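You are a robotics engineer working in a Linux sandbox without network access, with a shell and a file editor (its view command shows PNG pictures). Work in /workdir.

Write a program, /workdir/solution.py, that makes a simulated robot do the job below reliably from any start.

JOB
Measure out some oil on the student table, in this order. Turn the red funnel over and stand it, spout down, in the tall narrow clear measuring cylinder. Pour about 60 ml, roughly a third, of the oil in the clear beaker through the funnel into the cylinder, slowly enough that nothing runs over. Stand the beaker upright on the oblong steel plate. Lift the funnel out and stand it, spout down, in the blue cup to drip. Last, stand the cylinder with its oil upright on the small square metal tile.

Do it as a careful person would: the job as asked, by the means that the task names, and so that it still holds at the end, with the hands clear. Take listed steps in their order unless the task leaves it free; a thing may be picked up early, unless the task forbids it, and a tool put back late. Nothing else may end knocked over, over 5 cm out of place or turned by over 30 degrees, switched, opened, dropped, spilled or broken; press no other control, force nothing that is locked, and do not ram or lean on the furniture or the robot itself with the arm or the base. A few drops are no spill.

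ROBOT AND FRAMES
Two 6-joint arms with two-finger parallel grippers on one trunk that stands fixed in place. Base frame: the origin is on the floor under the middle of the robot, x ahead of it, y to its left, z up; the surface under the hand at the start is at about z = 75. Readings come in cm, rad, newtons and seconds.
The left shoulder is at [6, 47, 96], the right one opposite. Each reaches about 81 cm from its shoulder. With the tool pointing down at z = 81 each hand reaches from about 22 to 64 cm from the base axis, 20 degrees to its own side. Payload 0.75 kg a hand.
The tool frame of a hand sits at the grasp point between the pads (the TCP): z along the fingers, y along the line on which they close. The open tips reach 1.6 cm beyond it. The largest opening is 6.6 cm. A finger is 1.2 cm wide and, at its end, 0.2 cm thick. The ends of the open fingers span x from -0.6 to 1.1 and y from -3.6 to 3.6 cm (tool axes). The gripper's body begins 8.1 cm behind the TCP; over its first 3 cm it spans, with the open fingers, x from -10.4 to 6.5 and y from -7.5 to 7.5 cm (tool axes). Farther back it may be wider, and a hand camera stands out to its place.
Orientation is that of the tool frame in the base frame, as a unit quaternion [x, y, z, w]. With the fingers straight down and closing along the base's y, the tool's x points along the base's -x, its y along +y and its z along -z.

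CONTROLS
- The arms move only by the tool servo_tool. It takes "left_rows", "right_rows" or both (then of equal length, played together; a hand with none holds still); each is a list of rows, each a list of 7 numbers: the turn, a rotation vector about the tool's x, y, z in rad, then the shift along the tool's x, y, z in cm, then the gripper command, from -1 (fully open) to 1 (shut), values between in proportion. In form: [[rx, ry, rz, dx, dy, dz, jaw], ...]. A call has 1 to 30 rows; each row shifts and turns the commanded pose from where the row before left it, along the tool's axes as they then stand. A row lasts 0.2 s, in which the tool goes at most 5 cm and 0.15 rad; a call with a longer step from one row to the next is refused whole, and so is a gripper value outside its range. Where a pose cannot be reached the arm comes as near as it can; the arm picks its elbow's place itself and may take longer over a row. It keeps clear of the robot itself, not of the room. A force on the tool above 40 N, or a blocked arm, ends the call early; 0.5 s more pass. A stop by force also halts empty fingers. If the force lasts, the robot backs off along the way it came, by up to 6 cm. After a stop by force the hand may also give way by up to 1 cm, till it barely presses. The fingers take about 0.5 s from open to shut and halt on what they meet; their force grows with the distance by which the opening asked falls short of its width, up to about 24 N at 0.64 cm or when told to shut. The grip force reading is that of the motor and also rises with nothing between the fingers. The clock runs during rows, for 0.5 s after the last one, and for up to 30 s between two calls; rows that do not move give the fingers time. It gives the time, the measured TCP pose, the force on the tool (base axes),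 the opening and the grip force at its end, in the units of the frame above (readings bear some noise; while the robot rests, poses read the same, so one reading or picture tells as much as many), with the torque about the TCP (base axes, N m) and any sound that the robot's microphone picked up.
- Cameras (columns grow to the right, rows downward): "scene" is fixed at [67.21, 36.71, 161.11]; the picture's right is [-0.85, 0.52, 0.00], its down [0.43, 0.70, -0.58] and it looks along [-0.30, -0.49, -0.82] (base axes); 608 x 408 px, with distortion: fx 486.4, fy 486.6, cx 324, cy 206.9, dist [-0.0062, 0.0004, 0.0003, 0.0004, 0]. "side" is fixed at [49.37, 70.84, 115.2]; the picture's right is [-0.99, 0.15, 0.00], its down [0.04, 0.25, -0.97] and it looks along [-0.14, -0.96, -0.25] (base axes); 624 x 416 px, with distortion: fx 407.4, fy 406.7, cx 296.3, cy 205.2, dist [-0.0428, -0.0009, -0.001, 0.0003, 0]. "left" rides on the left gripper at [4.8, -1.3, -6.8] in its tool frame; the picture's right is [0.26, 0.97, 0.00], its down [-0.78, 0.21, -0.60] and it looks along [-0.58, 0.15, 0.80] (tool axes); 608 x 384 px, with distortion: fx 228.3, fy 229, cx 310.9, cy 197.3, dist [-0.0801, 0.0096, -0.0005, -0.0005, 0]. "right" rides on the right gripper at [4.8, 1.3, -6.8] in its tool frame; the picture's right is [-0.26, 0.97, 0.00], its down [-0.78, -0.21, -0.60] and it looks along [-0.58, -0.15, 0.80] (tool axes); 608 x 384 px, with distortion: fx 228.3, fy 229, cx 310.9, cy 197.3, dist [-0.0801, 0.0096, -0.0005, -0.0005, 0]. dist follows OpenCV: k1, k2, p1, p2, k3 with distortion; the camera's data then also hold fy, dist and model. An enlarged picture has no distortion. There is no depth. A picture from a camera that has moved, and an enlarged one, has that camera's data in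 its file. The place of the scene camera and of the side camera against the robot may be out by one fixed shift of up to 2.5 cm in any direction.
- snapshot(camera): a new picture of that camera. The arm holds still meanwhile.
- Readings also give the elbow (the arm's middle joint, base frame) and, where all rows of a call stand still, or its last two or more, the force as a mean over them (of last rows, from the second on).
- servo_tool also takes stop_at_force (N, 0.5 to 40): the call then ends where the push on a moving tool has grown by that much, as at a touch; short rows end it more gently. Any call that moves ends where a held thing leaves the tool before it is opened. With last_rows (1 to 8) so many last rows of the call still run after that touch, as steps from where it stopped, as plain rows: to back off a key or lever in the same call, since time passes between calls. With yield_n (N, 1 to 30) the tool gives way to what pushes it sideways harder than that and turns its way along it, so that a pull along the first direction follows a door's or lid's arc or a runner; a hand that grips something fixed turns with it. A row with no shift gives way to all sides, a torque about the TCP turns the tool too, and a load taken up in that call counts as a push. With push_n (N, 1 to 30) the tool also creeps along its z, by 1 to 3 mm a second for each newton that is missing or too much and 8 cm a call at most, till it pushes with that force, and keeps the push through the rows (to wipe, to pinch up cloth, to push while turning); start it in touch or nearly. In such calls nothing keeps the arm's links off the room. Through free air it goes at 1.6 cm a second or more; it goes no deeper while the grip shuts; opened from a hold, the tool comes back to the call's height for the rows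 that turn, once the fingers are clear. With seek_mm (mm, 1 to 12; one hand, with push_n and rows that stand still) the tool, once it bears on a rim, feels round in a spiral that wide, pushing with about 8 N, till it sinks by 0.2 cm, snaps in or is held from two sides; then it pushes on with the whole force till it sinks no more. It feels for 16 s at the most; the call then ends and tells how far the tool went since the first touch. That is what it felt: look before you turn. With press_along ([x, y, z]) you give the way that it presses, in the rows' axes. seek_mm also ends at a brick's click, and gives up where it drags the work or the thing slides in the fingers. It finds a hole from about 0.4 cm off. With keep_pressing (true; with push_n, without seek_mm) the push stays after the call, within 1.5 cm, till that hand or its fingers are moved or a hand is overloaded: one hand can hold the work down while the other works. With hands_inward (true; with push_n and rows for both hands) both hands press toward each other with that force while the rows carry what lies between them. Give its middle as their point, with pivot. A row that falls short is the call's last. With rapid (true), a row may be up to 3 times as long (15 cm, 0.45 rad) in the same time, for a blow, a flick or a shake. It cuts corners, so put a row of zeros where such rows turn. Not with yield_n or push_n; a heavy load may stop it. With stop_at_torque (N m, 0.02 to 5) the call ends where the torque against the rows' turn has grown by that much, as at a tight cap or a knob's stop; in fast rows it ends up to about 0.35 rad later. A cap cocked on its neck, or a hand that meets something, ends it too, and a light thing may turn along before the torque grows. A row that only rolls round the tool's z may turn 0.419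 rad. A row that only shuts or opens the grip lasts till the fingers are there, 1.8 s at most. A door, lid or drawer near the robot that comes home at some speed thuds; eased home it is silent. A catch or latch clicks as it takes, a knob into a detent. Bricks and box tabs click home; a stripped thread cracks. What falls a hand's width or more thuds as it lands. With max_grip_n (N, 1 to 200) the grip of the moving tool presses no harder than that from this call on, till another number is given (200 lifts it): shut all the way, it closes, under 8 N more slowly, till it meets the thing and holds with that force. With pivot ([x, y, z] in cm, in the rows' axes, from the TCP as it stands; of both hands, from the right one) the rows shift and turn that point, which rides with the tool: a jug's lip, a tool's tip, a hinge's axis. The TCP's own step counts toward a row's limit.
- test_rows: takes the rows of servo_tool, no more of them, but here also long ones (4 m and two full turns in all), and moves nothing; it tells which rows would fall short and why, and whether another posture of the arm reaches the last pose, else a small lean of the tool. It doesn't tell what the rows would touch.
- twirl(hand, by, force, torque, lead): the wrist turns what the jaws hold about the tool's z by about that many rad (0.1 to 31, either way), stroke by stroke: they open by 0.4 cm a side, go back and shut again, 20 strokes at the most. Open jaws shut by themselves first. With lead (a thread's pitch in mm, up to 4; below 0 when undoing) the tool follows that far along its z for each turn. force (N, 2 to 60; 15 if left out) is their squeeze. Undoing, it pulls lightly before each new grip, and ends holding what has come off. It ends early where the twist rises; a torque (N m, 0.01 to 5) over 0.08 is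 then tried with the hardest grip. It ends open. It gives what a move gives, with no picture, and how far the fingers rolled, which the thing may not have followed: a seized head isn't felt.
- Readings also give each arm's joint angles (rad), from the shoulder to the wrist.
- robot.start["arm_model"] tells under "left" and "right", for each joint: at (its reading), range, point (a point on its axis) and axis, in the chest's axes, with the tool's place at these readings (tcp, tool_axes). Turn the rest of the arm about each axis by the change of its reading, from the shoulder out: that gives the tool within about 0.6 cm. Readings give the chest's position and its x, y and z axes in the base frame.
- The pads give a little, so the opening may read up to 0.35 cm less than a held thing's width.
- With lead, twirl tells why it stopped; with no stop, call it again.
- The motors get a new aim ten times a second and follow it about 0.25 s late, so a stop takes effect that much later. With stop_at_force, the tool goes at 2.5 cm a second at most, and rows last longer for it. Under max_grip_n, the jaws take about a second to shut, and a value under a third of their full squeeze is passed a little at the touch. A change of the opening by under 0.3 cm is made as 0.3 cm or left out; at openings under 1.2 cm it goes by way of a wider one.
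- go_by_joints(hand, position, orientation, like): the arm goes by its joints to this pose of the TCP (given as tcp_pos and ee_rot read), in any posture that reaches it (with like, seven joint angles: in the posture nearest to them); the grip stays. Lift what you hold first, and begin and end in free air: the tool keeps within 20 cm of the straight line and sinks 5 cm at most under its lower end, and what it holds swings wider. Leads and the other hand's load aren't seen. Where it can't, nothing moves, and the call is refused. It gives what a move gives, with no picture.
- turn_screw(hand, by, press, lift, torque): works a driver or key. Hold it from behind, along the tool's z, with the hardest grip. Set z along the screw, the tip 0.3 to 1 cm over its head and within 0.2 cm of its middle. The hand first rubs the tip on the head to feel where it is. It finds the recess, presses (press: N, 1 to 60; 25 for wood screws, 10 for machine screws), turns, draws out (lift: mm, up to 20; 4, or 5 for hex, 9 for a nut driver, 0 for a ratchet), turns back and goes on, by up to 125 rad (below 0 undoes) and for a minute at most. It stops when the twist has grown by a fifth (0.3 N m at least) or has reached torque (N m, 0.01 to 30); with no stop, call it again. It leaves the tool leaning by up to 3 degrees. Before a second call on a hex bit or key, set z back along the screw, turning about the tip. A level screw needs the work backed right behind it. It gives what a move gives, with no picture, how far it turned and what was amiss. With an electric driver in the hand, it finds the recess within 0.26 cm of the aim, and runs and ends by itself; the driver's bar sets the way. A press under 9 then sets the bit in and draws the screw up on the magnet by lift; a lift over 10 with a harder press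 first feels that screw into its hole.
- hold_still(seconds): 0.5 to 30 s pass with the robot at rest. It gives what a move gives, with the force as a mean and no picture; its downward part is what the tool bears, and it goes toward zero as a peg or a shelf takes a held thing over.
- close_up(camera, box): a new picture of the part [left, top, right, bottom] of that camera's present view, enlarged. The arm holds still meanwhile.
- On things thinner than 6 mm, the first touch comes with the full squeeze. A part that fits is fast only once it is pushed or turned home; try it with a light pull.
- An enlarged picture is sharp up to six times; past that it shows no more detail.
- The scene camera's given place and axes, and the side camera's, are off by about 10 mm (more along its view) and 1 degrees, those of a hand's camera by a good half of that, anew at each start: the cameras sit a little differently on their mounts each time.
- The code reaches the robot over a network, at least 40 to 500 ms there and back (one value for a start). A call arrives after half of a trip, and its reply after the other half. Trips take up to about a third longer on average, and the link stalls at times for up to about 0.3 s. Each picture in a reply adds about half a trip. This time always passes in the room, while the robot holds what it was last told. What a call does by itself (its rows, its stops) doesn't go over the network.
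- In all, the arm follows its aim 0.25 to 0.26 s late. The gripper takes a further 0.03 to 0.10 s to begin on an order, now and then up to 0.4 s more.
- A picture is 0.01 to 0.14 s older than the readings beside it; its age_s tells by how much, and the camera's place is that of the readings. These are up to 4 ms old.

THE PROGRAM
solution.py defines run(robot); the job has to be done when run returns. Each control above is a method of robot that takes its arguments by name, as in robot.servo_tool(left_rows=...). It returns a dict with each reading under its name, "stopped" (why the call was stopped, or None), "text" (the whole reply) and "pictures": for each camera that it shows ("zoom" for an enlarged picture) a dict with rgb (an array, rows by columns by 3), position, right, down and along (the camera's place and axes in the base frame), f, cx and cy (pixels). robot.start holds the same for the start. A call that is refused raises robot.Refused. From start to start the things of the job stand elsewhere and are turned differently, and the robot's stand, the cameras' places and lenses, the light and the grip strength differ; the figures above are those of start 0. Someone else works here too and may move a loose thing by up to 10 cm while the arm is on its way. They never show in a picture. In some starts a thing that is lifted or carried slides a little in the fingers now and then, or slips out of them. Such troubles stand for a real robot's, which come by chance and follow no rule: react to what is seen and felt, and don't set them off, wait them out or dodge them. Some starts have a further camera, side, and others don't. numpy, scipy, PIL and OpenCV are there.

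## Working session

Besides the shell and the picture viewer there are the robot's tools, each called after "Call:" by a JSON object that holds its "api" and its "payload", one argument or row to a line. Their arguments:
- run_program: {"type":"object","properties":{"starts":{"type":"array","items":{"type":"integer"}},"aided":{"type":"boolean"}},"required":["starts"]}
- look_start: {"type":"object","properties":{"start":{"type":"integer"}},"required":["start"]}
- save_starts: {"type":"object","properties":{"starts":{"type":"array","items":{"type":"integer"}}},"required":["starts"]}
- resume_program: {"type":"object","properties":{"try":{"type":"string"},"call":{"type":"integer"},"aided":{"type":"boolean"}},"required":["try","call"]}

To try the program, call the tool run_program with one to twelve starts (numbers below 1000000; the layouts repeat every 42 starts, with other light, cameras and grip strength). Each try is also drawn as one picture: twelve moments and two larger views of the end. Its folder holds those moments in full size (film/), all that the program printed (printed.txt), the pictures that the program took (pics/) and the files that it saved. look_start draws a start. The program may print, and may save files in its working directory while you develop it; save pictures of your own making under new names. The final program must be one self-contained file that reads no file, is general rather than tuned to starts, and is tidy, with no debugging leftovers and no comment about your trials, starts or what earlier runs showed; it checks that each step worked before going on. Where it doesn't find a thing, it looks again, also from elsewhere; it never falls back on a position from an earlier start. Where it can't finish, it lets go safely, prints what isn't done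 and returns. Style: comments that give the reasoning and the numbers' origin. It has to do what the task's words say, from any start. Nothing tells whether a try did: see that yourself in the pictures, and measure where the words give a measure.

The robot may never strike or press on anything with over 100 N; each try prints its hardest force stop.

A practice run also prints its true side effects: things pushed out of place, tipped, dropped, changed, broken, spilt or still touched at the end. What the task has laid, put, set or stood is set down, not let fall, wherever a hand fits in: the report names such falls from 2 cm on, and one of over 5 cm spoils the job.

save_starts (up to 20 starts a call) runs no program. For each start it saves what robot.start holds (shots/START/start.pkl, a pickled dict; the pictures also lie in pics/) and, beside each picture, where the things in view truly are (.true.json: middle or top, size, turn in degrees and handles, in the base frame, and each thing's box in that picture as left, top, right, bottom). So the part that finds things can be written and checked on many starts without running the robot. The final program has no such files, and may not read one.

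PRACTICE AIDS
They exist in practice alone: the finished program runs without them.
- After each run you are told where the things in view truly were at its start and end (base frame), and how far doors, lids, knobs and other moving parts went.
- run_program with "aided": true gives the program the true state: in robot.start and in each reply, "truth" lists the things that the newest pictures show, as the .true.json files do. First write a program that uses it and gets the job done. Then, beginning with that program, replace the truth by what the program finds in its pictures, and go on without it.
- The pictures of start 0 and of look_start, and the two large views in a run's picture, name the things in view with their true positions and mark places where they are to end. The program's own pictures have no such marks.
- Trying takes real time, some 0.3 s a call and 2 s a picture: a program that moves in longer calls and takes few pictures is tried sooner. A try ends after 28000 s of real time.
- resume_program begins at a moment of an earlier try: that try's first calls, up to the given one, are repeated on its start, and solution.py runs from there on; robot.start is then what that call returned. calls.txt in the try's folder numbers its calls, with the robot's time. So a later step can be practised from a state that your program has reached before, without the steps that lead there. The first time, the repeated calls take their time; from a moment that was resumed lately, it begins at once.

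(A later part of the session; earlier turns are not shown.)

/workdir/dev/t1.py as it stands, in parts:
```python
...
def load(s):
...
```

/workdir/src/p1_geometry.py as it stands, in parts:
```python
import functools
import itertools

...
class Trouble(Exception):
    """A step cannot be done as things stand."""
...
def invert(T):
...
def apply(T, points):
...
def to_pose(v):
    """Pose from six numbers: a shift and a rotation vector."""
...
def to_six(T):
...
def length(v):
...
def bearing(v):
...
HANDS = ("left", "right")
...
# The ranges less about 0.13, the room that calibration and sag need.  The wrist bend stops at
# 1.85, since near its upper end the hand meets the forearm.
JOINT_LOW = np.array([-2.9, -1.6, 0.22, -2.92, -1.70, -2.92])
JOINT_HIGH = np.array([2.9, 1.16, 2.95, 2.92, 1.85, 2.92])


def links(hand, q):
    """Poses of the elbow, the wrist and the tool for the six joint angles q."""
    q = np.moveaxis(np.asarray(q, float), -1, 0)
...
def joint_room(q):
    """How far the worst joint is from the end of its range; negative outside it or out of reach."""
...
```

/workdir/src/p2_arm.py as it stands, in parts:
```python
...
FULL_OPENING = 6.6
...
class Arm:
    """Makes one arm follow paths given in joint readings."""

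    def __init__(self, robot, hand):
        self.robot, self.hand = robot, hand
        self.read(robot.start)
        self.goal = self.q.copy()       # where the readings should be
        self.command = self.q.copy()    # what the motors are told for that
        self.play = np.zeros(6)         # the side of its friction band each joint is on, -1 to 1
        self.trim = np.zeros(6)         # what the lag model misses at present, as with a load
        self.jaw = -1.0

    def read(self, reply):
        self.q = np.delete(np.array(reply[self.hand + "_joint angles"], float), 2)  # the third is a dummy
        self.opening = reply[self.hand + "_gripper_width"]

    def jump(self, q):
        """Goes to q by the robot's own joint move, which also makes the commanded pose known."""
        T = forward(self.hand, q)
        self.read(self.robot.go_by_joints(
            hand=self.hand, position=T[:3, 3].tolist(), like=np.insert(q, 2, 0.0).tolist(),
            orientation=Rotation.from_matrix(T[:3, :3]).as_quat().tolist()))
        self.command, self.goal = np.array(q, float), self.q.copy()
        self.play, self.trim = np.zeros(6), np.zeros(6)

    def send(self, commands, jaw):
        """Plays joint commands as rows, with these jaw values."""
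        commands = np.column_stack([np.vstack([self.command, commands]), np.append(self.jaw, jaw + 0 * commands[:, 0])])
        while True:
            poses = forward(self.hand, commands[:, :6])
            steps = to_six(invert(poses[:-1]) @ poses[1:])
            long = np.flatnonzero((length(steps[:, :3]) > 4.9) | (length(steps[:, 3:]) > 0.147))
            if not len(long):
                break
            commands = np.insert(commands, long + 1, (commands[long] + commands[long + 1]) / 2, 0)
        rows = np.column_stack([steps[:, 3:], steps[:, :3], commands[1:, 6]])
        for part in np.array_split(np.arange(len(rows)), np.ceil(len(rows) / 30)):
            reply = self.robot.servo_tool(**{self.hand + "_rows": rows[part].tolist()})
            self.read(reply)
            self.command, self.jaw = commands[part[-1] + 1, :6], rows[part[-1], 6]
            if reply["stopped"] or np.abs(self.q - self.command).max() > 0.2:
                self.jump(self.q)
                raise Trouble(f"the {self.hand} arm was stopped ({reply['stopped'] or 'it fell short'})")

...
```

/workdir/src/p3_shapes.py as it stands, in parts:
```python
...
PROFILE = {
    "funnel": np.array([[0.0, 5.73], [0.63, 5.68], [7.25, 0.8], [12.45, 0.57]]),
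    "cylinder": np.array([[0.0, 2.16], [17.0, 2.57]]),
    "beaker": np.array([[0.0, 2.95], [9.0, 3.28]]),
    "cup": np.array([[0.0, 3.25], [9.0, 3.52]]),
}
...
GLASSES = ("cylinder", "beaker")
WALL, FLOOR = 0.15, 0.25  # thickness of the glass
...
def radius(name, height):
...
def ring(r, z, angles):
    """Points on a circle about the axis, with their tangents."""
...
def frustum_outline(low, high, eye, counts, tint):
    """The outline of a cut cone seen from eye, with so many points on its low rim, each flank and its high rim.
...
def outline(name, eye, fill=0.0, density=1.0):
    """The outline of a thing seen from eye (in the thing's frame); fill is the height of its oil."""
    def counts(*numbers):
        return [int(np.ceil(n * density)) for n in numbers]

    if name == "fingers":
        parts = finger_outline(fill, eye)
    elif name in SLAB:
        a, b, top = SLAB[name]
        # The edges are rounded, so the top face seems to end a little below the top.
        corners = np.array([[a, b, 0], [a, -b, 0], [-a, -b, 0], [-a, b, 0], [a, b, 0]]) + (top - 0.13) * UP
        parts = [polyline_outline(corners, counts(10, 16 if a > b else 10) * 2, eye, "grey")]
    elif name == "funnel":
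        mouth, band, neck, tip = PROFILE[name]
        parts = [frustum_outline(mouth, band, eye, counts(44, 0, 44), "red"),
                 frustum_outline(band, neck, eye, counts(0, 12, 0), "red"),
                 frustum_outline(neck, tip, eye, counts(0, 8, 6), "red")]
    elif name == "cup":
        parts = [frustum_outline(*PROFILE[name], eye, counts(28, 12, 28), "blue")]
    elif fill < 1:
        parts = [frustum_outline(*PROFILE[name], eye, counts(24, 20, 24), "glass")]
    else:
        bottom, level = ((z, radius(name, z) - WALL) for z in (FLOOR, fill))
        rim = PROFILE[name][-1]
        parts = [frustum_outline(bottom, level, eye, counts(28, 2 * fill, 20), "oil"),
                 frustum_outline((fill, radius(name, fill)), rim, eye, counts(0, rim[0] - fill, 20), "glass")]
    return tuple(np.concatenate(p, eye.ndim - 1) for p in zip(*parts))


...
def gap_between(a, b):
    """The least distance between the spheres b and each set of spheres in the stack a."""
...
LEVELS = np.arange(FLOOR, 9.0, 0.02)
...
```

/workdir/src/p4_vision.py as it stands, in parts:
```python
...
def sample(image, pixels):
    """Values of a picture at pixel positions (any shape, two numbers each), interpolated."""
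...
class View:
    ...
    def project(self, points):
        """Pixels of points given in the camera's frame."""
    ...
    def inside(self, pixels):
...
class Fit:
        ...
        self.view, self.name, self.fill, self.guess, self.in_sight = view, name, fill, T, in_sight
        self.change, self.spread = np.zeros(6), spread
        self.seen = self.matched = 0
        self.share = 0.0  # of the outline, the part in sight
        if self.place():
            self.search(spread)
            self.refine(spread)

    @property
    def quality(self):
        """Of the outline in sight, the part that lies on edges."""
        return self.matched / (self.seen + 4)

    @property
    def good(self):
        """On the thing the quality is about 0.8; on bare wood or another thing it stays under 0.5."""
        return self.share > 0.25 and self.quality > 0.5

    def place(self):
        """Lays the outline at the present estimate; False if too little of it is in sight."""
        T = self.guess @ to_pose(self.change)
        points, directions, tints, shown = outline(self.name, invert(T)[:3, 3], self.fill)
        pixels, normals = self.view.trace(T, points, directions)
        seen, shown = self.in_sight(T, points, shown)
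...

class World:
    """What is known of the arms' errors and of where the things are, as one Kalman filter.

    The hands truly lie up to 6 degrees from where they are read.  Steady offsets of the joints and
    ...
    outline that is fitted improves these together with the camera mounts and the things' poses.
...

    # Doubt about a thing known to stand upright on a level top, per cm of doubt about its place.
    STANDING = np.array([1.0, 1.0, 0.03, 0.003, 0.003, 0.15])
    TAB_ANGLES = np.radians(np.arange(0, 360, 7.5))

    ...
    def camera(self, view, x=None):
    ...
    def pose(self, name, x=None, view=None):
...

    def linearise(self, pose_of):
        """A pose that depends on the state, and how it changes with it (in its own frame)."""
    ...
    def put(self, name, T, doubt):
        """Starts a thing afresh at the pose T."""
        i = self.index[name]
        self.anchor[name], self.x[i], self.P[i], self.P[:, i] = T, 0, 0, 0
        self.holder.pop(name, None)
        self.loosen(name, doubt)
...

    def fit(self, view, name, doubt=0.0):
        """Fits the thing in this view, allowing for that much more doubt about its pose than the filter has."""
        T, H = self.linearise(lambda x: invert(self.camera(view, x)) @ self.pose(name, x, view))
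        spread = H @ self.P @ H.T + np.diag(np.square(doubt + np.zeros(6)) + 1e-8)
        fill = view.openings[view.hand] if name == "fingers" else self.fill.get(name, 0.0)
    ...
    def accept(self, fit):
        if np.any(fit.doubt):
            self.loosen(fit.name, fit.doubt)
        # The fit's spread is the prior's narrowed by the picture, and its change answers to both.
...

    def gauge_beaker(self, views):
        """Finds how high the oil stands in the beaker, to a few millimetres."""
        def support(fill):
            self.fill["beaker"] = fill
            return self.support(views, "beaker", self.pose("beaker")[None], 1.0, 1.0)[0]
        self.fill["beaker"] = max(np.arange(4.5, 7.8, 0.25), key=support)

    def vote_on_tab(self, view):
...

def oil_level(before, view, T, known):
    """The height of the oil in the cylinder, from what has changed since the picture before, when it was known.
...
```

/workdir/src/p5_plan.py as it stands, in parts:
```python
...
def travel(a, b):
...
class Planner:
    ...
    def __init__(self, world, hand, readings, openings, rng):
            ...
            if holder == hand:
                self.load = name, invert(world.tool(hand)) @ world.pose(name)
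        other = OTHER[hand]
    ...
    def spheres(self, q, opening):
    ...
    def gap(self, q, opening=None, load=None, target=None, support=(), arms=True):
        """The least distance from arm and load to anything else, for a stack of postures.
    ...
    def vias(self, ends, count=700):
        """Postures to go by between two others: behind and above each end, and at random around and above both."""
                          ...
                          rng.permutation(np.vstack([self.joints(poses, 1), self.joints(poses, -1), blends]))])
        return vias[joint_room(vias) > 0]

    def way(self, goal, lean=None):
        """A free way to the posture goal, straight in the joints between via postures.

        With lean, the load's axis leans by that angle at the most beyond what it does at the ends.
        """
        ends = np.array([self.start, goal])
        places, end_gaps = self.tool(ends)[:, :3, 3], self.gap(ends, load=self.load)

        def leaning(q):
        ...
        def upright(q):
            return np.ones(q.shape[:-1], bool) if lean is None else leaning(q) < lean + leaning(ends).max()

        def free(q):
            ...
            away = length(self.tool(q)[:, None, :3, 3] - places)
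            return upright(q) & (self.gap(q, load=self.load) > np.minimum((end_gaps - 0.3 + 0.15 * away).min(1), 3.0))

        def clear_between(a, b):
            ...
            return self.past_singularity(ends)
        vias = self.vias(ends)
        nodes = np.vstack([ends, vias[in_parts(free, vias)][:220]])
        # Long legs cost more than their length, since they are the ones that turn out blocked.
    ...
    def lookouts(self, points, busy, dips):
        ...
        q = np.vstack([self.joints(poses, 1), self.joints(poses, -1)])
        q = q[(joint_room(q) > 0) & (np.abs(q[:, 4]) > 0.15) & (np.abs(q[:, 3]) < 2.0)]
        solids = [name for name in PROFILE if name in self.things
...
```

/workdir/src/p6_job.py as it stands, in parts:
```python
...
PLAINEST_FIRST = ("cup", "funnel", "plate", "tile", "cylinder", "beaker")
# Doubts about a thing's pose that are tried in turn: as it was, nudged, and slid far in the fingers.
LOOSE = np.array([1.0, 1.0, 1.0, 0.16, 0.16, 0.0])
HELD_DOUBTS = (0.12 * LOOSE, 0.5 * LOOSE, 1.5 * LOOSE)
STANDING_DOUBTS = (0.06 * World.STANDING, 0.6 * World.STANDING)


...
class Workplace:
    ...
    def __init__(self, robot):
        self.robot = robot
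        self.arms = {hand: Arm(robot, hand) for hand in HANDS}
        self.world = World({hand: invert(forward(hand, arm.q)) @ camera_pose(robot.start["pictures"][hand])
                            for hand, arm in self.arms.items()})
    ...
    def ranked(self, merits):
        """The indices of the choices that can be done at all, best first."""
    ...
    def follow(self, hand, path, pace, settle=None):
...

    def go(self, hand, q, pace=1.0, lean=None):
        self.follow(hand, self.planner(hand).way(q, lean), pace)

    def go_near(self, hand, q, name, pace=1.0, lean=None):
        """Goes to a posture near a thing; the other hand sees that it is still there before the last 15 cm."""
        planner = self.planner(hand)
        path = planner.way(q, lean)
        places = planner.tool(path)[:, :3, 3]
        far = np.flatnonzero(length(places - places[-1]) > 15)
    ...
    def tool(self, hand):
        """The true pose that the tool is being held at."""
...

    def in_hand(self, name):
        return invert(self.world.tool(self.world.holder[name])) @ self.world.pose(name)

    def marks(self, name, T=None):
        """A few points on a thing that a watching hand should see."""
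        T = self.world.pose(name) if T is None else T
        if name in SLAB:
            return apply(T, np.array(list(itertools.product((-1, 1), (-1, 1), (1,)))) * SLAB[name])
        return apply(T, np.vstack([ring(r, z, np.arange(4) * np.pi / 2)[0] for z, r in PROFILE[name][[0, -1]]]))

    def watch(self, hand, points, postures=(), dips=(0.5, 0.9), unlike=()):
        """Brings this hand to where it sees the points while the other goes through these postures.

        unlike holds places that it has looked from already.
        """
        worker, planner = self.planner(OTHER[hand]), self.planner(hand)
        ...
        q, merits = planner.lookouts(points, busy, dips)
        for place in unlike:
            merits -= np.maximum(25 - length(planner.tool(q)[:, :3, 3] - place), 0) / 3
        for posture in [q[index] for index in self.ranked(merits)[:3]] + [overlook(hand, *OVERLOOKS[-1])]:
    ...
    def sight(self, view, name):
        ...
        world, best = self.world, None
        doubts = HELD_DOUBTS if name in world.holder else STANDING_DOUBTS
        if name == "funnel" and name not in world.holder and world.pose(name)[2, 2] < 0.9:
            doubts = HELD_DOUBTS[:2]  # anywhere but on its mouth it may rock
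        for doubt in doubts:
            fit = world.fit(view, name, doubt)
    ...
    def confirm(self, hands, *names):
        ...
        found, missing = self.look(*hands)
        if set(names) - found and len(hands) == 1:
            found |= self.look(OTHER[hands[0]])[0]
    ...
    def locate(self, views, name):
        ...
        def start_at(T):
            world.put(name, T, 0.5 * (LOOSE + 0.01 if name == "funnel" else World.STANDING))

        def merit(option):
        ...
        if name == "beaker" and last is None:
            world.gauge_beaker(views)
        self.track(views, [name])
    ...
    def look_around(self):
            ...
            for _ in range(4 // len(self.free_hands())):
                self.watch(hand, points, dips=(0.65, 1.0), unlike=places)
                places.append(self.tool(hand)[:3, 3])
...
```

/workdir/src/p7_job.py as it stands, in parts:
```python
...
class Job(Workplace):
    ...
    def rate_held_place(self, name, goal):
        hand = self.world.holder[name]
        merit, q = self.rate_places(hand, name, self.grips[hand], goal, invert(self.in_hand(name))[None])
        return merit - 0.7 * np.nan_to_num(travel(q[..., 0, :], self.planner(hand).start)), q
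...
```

View /workdir/dev/s1.png

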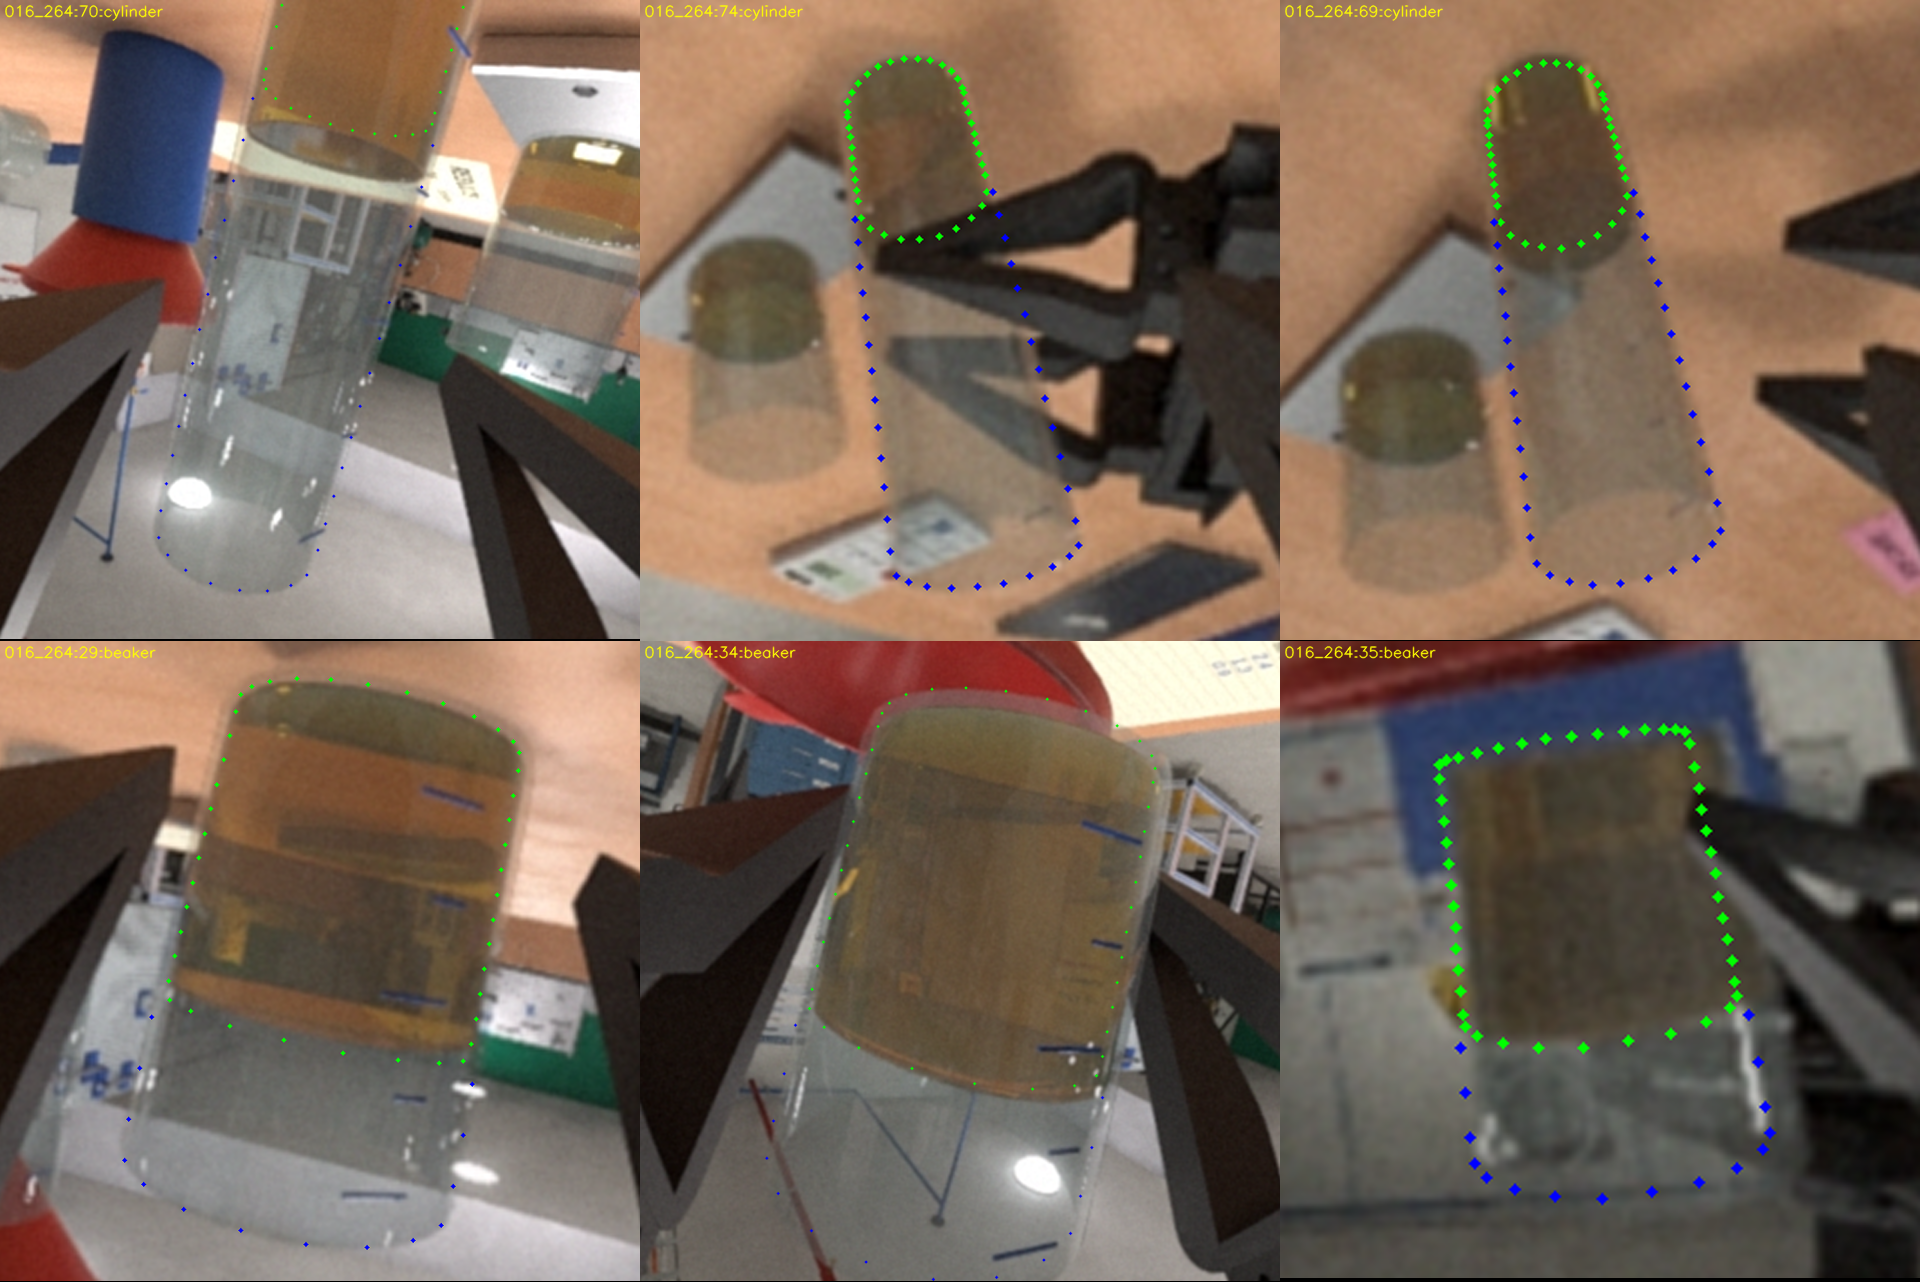

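```bash
cd /workdir; cp -r src src_016; cd src; python - <<'E'
import re
def sub(f,a,b,n=1):
    s=open(f).read(); assert s.count(a)>=1,(f,a); assert n==0 or s.count(a)==n,(f,a,s.count(a)); open(f,'w').write(s.replace(a,b))
# --- geometry
sub('p1_geometry.py','''# 1.85, since near its upper end the hand meets the forearm.
JOINT_LOW = np.array([-2.9, -1.6, 0.22, -2.92, -1.70, -2.92])
JOINT_HIGH = np.array([2.9, 1.16, 2.95, 2.92, 1.85, 2.92])
''','''# 1.85, since near its upper end the hand meets the forearm.
JOINT_LOW = np.array([-2.9, -1.6, 0.4, -2.92, -1.70, -2.92])
JOINT_HIGH = np.array([2.9, 1.16, 2.95, 2.92, 1.85, 2.92])
# The straighter the elbow, the larger the force that the joints' friction is taken for.  Under
# about 0.75 it can pass the 40 N at which the arm stops, so postures keep over this where they can.
EASY_ELBOW = 0.95
''')
# --- arm
sub('p2_arm.py','''    """Makes one arm follow paths given in joint readings."""

    def __init__(self, robot, hand):
        self.robot, self.hand = robot, hand
        self.read(robot.start)
''','''    """Makes one arm follow paths given in joint readings.

    Both arms share the latest readings, since a soft arm creeps by up to 1 cm while the other works.
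    """

    def __init__(self, robot, hand, readings):
        self.robot, self.hand, self.readings = robot, hand, readings
''')
sub('p2_arm.py','''    def read(self, reply):
        self.q = np.delete(np.array(reply[self.hand + "_joint angles"], float), 2)  # the third is a dummy
        self.opening = reply[self.hand + "_gripper_width"]
''','''    @property
    def q(self):
        return np.delete(np.array(self.readings[self.hand + "_joint angles"], float), 2)  # the third is a dummy

    @property
    def opening(self):
        return self.readings[self.hand + "_gripper_width"]
''')
sub('p2_arm.py','self.read(self.robot.go_by_joints(','self.readings.update(self.robot.go_by_joints(')
sub('p2_arm.py','self.read(reply)','self.readings.update(reply)')
sub('p2_arm.py','self.q.copy()       #','self.q              #')
sub('p2_arm.py','self.q.copy()    #','self.q           #')
sub('p2_arm.py','np.array(q, float), self.q.copy()','np.array(q, float), self.q')
sub('p6_job.py','''        self.arms = {hand: Arm(robot, hand) for hand in HANDS}
''','''        readings = dict(robot.start)
        self.arms = {hand: Arm(robot, hand, readings) for hand in HANDS}
''')
# --- shapes
sub('p3_shapes.py','[[0.0, 2.16], [17.0, 2.57]]','[[0.0, 2.33], [17.0, 2.57]]')
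sub('p3_shapes.py','''    elif fill < 1:
        parts = [frustum_outline(*PROFILE[name], eye, counts(24, 20, 24), "glass")]
    else:
        bottom, level = ((z, radius(name, z) - WALL) for z in (FLOOR, fill))
        rim = PROFILE[name][-1]
        parts = [frustum_outline(bottom, level, eye, counts(28, 2 * fill, 20), "oil"),
                 frustum_outline((fill, radius(name, fill)), rim, eye, counts(0, rim[0] - fill, 20), "glass")]
''','''    else:
        # Low down it is the inside of a glass that shows most clearly.
        bottom, level = ((z, radius(name, z) - WALL) for z in (FLOOR, fill))
        rim = PROFILE[name][-1]
        parts = [frustum_outline(bottom, rim, eye, counts(24, 20, 24), "glass")] if fill < 1 else [
            frustum_outline(bottom, level, eye, counts(28, 2 * fill, 20), "oil"),
            frustum_outline((fill, radius(name, fill)), rim, eye, counts(0, rim[0] - fill, 20), "glass")]
''')
# --- vision: doubts as matrices
sub('p4_vision.py','''    # Doubt about a thing known to stand upright on a level top, per cm of doubt about its place.
    STANDING = np.array([1.0, 1.0, 0.03, 0.003, 0.003, 0.15])
    TAB''','''    TAB''')
sub('p4_vision.py','''class World:
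''','''# A doubt about a thing's pose is a matrix whose rows are the ways it may be off, as in to_pose.
# These are for 1 cm of doubt about its place: if it stands upright on a level top, and if it is free.
STANDING = np.diag([1.0, 1.0, 0.03, 0.003, 0.003, 0.15])
LOOSE = np.diag([1.0, 1.0, 1.0, 0.16, 0.16, 0.01])
SURE = np.zeros((6, 6))


class World:
''')
sub('p4_vision.py','''        i = self.index[name]
        self.P[i, i] += np.square(doubt)
''','''        self.P[np.ix_(self.index[name], self.index[name])] += doubt.T @ doubt
''')
sub('p4_vision.py','''    def linearise(self, pose_of):''','''    def in_hand(self, name):
        return self.anchor[name] @ to_pose(self.x[self.index[name]])

    def sliding(self, name):
        """The doubt about a held thing for a slide of 1 cm: it moves along the pads and turns about the line between them."""
        T = self.in_hand(name)
        return to_six(invert(T) @ to_pose(1e-4 * np.diag([1.0, 0.1, 1.0, 0.03, 0.16, 0.03])) @ T) / 1e-4

    def linearise(self, pose_of):''')
sub('p4_vision.py','def fit(self, view, name, doubt=0.0):','def fit(self, view, name, doubt=SURE):')
sub('p4_vision.py','np.diag(np.square(doubt + np.zeros(6)) + 1e-8)','doubt.T @ doubt + 1e-8 * np.eye(6)')
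sub('p4_vision.py','''        if np.any(fit.doubt):
            self.loosen''','''        if fit.doubt is not SURE:
            self.loosen''')
sub('p4_vision.py','''    def gauge_beaker(self, views):
        """Finds how high the oil stands in the beaker, to a few millimetres."""
        def support(fill):
            self.fill["beaker"] = fill
            return self.support(views, "beaker", self.pose("beaker")[None], 1.0, 1.0)[0]
        self.fill["beaker"] = max(np.arange(4.5, 7.8, 0.25), key=support)
''','''    def gauge_beaker(self, views, spread):
        """Finds how high the oil stands in the beaker, within spread of the height assumed so far."""
        fills, qualities = self.fill["beaker"] + np.linspace(-spread, spread, 13), []
        for self.fill["beaker"] in fills:
            qualities.append(np.mean([self.fit(view, "beaker").quality for view in views]))
        # A range of heights fits about equally well; its middle is taken.
        self.fill["beaker"] = np.average(fills, weights=np.exp(40 * np.array(qualities)))
''')
s=open('p4_vision.py').read(); i=s.index('def oil_level')
s=s[:i]+'''def oil_level(world, before, view, known):
    """The height of the oil in the cylinder, from what has changed since the picture before, when it was known.

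    Seen from above, a level splits the cylinder's picture into the oil's side, the oil's top and
    unchanged glass; the best split is the level.
    """
    eye = (invert(world.pose("cylinder")) @ world.camera(view))[:3, 3]
    heights, angles = np.arange(FLOOR, 14.0, 0.05)[:, None], bearing(eye) + np.linspace(-1.1, 1.1, 31)
    front = ring(radius("cylinder", heights) - WALL, heights, angles)[0]
    rays = front - eye
    # A ray that enters the round wall leaves it again after a chord, at this height.
    back = heights - 2 * rays[..., 2] * np.sum(front[..., :2] * rays[..., :2], -1) / np.sum(rays[..., :2] ** 2, -1)
    seen, colours = (back > known) | (known <= FLOOR), []
    for picture in (before, view):  # each has its own exposure and, as the arm creeps, its own pose
        pixels = picture.project(apply(invert(world.camera(picture)) @ world.pose("cylinder"), front))
        logs = np.log(cv2.GaussianBlur(picture.rgb + 20, (0, 0), 2))
        colours.append(sample(logs, pixels) - np.median(logs[::4, ::4], (0, 1)))
        seen &= picture.inside(pixels)
    # Grain and moving shadows change a colour's logarithm by under 0.1, oil by 0.35 and more.
    change = np.minimum(length(colours[1] - colours[0]), 0.35) - 0.1

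    def score(level):
        parts = seen & (heights < level), seen & (heights >= level) & (back < level)
        return sum(max(change[part].sum(), 0) ** 2 / (part.sum() + 30) for part in parts)
    level = max(LEVELS[LEVELS >= known], key=score, default=known)
    return level if score(level) > 2 else known
'''
open('p4_vision.py','w').write(s)
# --- plan
sub('p5_plan.py','self.load = name, invert(world.tool(hand)) @ world.pose(name)','self.load = name, world.in_hand(name)')
sub('p5_plan.py','''            merit[good] = np.where(gap > 0.4, 3 * np.log(np.clip(gap, 0.4, 4) / 4), -np.inf) \\
                + 8 * np.minimum(room[good] - 0.25, 0) - 0.3 * np.abs(q[good][..., 3]).max(-1)
''','''            merit[good] = (np.where(gap > 0.4, 3 * np.log(np.clip(gap, 0.4, 4) / 4), -np.inf)
                           + 8 * np.minimum(room[good] - 0.25, 0) - 0.3 * np.abs(q[good][..., 3]).max(-1)
                           - 30 * np.maximum(EASY_ELBOW - q[good][..., 2].min(-1), 0) ** 2)
''')
sub('p5_plan.py','''        return vias[joint_room(vias) > 0]

    def way(self, goal, lean=None):
        """A free way to the posture goal, straight in the joints between via postures.

        With lean, the load's axis leans by that angle at the most beyond what it does at the ends.
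        """
        ends = np.array([self.start, goal])
        places, end_gaps = self.tool(ends)[:, :3, 3], self.gap(ends, load=self.load)
''','''        return vias[(joint_room(vias) > 0) & (vias[:, 2] > min(EASY_ELBOW, *ends[:, 2]) - 0.1)]

    def way(self, goal, hints=np.zeros((0, 6)), arms=True):
        """A free way to the posture goal, straight in the joints between via postures; hints are such postures."""
        ends = np.array([self.start, goal])
        places, end_gaps = self.tool(ends)[:, :3, 3], self.gap(ends, load=self.load, arms=arms)
''')
sub('p5_plan.py','''            return np.ones(q.shape[:-1], bool) if lean is None else leaning(q) < lean + leaning(ends).max()
''','''            if self.load is None or self.load[0] not in GLASSES:
                return np.ones(q.shape[:-1], bool)
            return leaning(q) < leaning(ends).max() + 0.15  # that leaves the oil 2 cm under the beaker's rim
''')
sub('p5_plan.py','''            return upright(q) & (self.gap(q, load=self.load) > np.minimum((end_gaps - 0.3 + 0.15 * away).min(1), 3.0))
''','''            needed = np.minimum((end_gaps - 0.3 + 0.15 * away).min(1), 3.0)
            return upright(q) & (self.gap(q, load=self.load, arms=arms) > needed)
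''')
sub('p5_plan.py','vias = self.vias(ends)\n','vias = np.vstack([hints, self.vias(ends)])\n')
sub('p5_plan.py','''(np.abs(q[:, 4]) > 0.15) & (np.abs(q[:, 3]) < 2.0)]''','''(q[:, 2] > EASY_ELBOW) & (np.abs(q[:, 3]) < 2.0) & (np.abs(q[:, 4]) > 0.15)]''')
# --- workplace
sub('p6_job.py','''# Doubts about a thing's pose that are tried in turn: as it was, nudged, and slid far in the fingers.
LOOSE = np.array([1.0, 1.0, 1.0, 0.16, 0.16, 0.0])
HELD_DOUBTS = (0.12 * LOOSE, 0.5 * LOOSE, 1.5 * LOOSE)
STANDING_DOUBTS = (0.06 * World.STANDING, 0.6 * World.STANDING)
''','')
sub('p6_job.py','''    def go(self, hand, q, pace=1.0, lean=None):
        self.follow(hand, self.planner(hand).way(q, lean), pace)

    def go_near(self, hand, q, name, pace=1.0, lean=None):
        """Goes to a posture near a thing; the other hand sees that it is still there before the last 15 cm."""
        planner = self.planner(hand)
        path = planner.way(q, lean)
''','''    def choose(self, hand, merits, postures):
        """The best choice whose first posture the arm has a way to, and that way, the other arm aside."""
        planner, tried = self.planner(hand), []
        for choice in self.ranked(merits):
            goal = postures[choice][0]
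            if len(tried) < 6 and all(travel(goal, other) > 0.6 for other in tried):
                tried.append(goal)
                with contextlib.suppress(Trouble):
                    return choice, planner.way(goal, arms=False)
        raise Trouble(f"the {hand} arm has no way to get there")

    def go(self, hand, q):
        self.follow(hand, self.planner(hand).way(q), 1.0)

    def go_near(self, hand, way, name, pace):
        """Goes along a way that ends near a thing; the other hand sees that it is still there before the last 15 cm."""
        planner = self.planner(hand)
        path = planner.way(way[-1], way[::10])
''')
sub('p6_job.py','''    def in_hand(self, name):
        return invert(self.world.tool(self.world.holder[name])) @ self.world.pose(name)

''','')
sub('p6_job.py','''    def watch(self, hand, points, postures=(), dips=(0.5, 0.9), unlike=()):
        """Brings this hand to where it sees the points while the other goes through these postures.

        unlike holds places that it has looked from already.
        """''','''    def watch(self, hand, points, dips, postures=(), way=(), unlike=()):
        """Brings this hand to where it sees the points while the other comes that way and works in these postures.

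        dips bounds how steeply it looks down, and unlike holds places that it has looked from already.
        """''')
sub('p6_job.py','''        for place in unlike:
''','''        for posture in way[::20]:
            merits -= np.maximum(8 - gap_between(planner.spheres(q, FULL_OPENING), worker.spheres(posture, FULL_OPENING)), 0) / 3
        for place in unlike:
''')
sub('p6_job.py','''        doubts = HELD_DOUBTS if name in world.holder else STANDING_DOUBTS
        if name == "funnel" and name not in world.holder and world.pose(name)[2, 2] < 0.9:
            doubts = HELD_DOUBTS[:2]  # anywhere but on its mouth it may rock
''','''        if name in world.holder:
            doubts = [slide * world.sliding(name) for slide in (0.12, 0.5, 1.5)]
        elif name == "funnel" and world.pose(name)[2, 2] < 0.9:
            doubts = [0.12 * LOOSE, 0.5 * LOOSE]  # anywhere but on its mouth it may rock
        else:
            doubts = [0.06 * STANDING, 0.6 * STANDING]
''')
sub('p6_job.py','if set(names) - found and len(hands) == 1:','if (set(names) | missing) - found and len(hands) == 1:')
sub('p6_job.py','0.5 * (LOOSE + 0.01 if name == "funnel" else World.STANDING)','0.5 * (LOOSE if name == "funnel" else STANDING)')
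sub('p6_job.py','World.STANDING','STANDING')
sub('p6_job.py','world.gauge_beaker(views)','world.gauge_beaker(views, 1.5)')
sub('p6_job.py','self.watch(hand, points, dips=(0.65, 1.0), unlike=places)','self.watch(hand, points, (0.65, 1.0), unlike=places)')
sub('p1_geometry.py','import functools\n','import collections\nimport contextlib\nimport functools\n')
sub('p7_job.py','World.STANDING','STANDING',0)
sub('p7_job.py','self.in_hand(name))[None])','self.world.in_hand(name))[None])')
sub('p7_job.py','self.in_hand(','world.in_hand(',0)
E
grep -n "in_hand\|watch(\|go_near\|self.go(" p7_job.py
```

```text
46:        merit, q = self.rate_places(hand, name, self.grips[hand], goal, invert(self.world.in_hand(name))[None])
61:        self.watch(OTHER[hand], self.marks(name), q[:3])
63:        self.go_near(hand, q[0], name)
111:            return raised(goal() @ heading @ invert(world.in_hand(name)), height)
112:        self.watch(OTHER[hand], np.vstack([self.marks(name, goal()), *map(self.marks, supports)]), q[:3], (0.4, 0.75))
114:        self.go_near(hand, q[0], support or name, 0.7, 0.15 if name in GLASSES else None)
194:        held = shown @ invert(world.in_hand("funnel"))
210:        self.watch(taker, apply(shown[best], surface_spheres("funnel")[::5, :3]), [qa[best, 0]], (0.0, 0.6))
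211:        self.go(giver, qa[best, 0])
217:        self.go(taker, qb[best, 0])
275:        grip = invert(world.in_hand("beaker"))
285:        self.watch(OTHER[hand], np.vstack([gauge, gauge, self.marks("funnel")[:4], self.marks(
287:        self.go_near(hand, q[0], "funnel", 0.6, 0.15)
296:            return self.pour_poses(world.place("funnel"), heading, tilts) @ spin @ invert(world.in_hand("beaker"))
399:            self.go(hand, overlook(hand, *OVERLOOKS[-1]))
```

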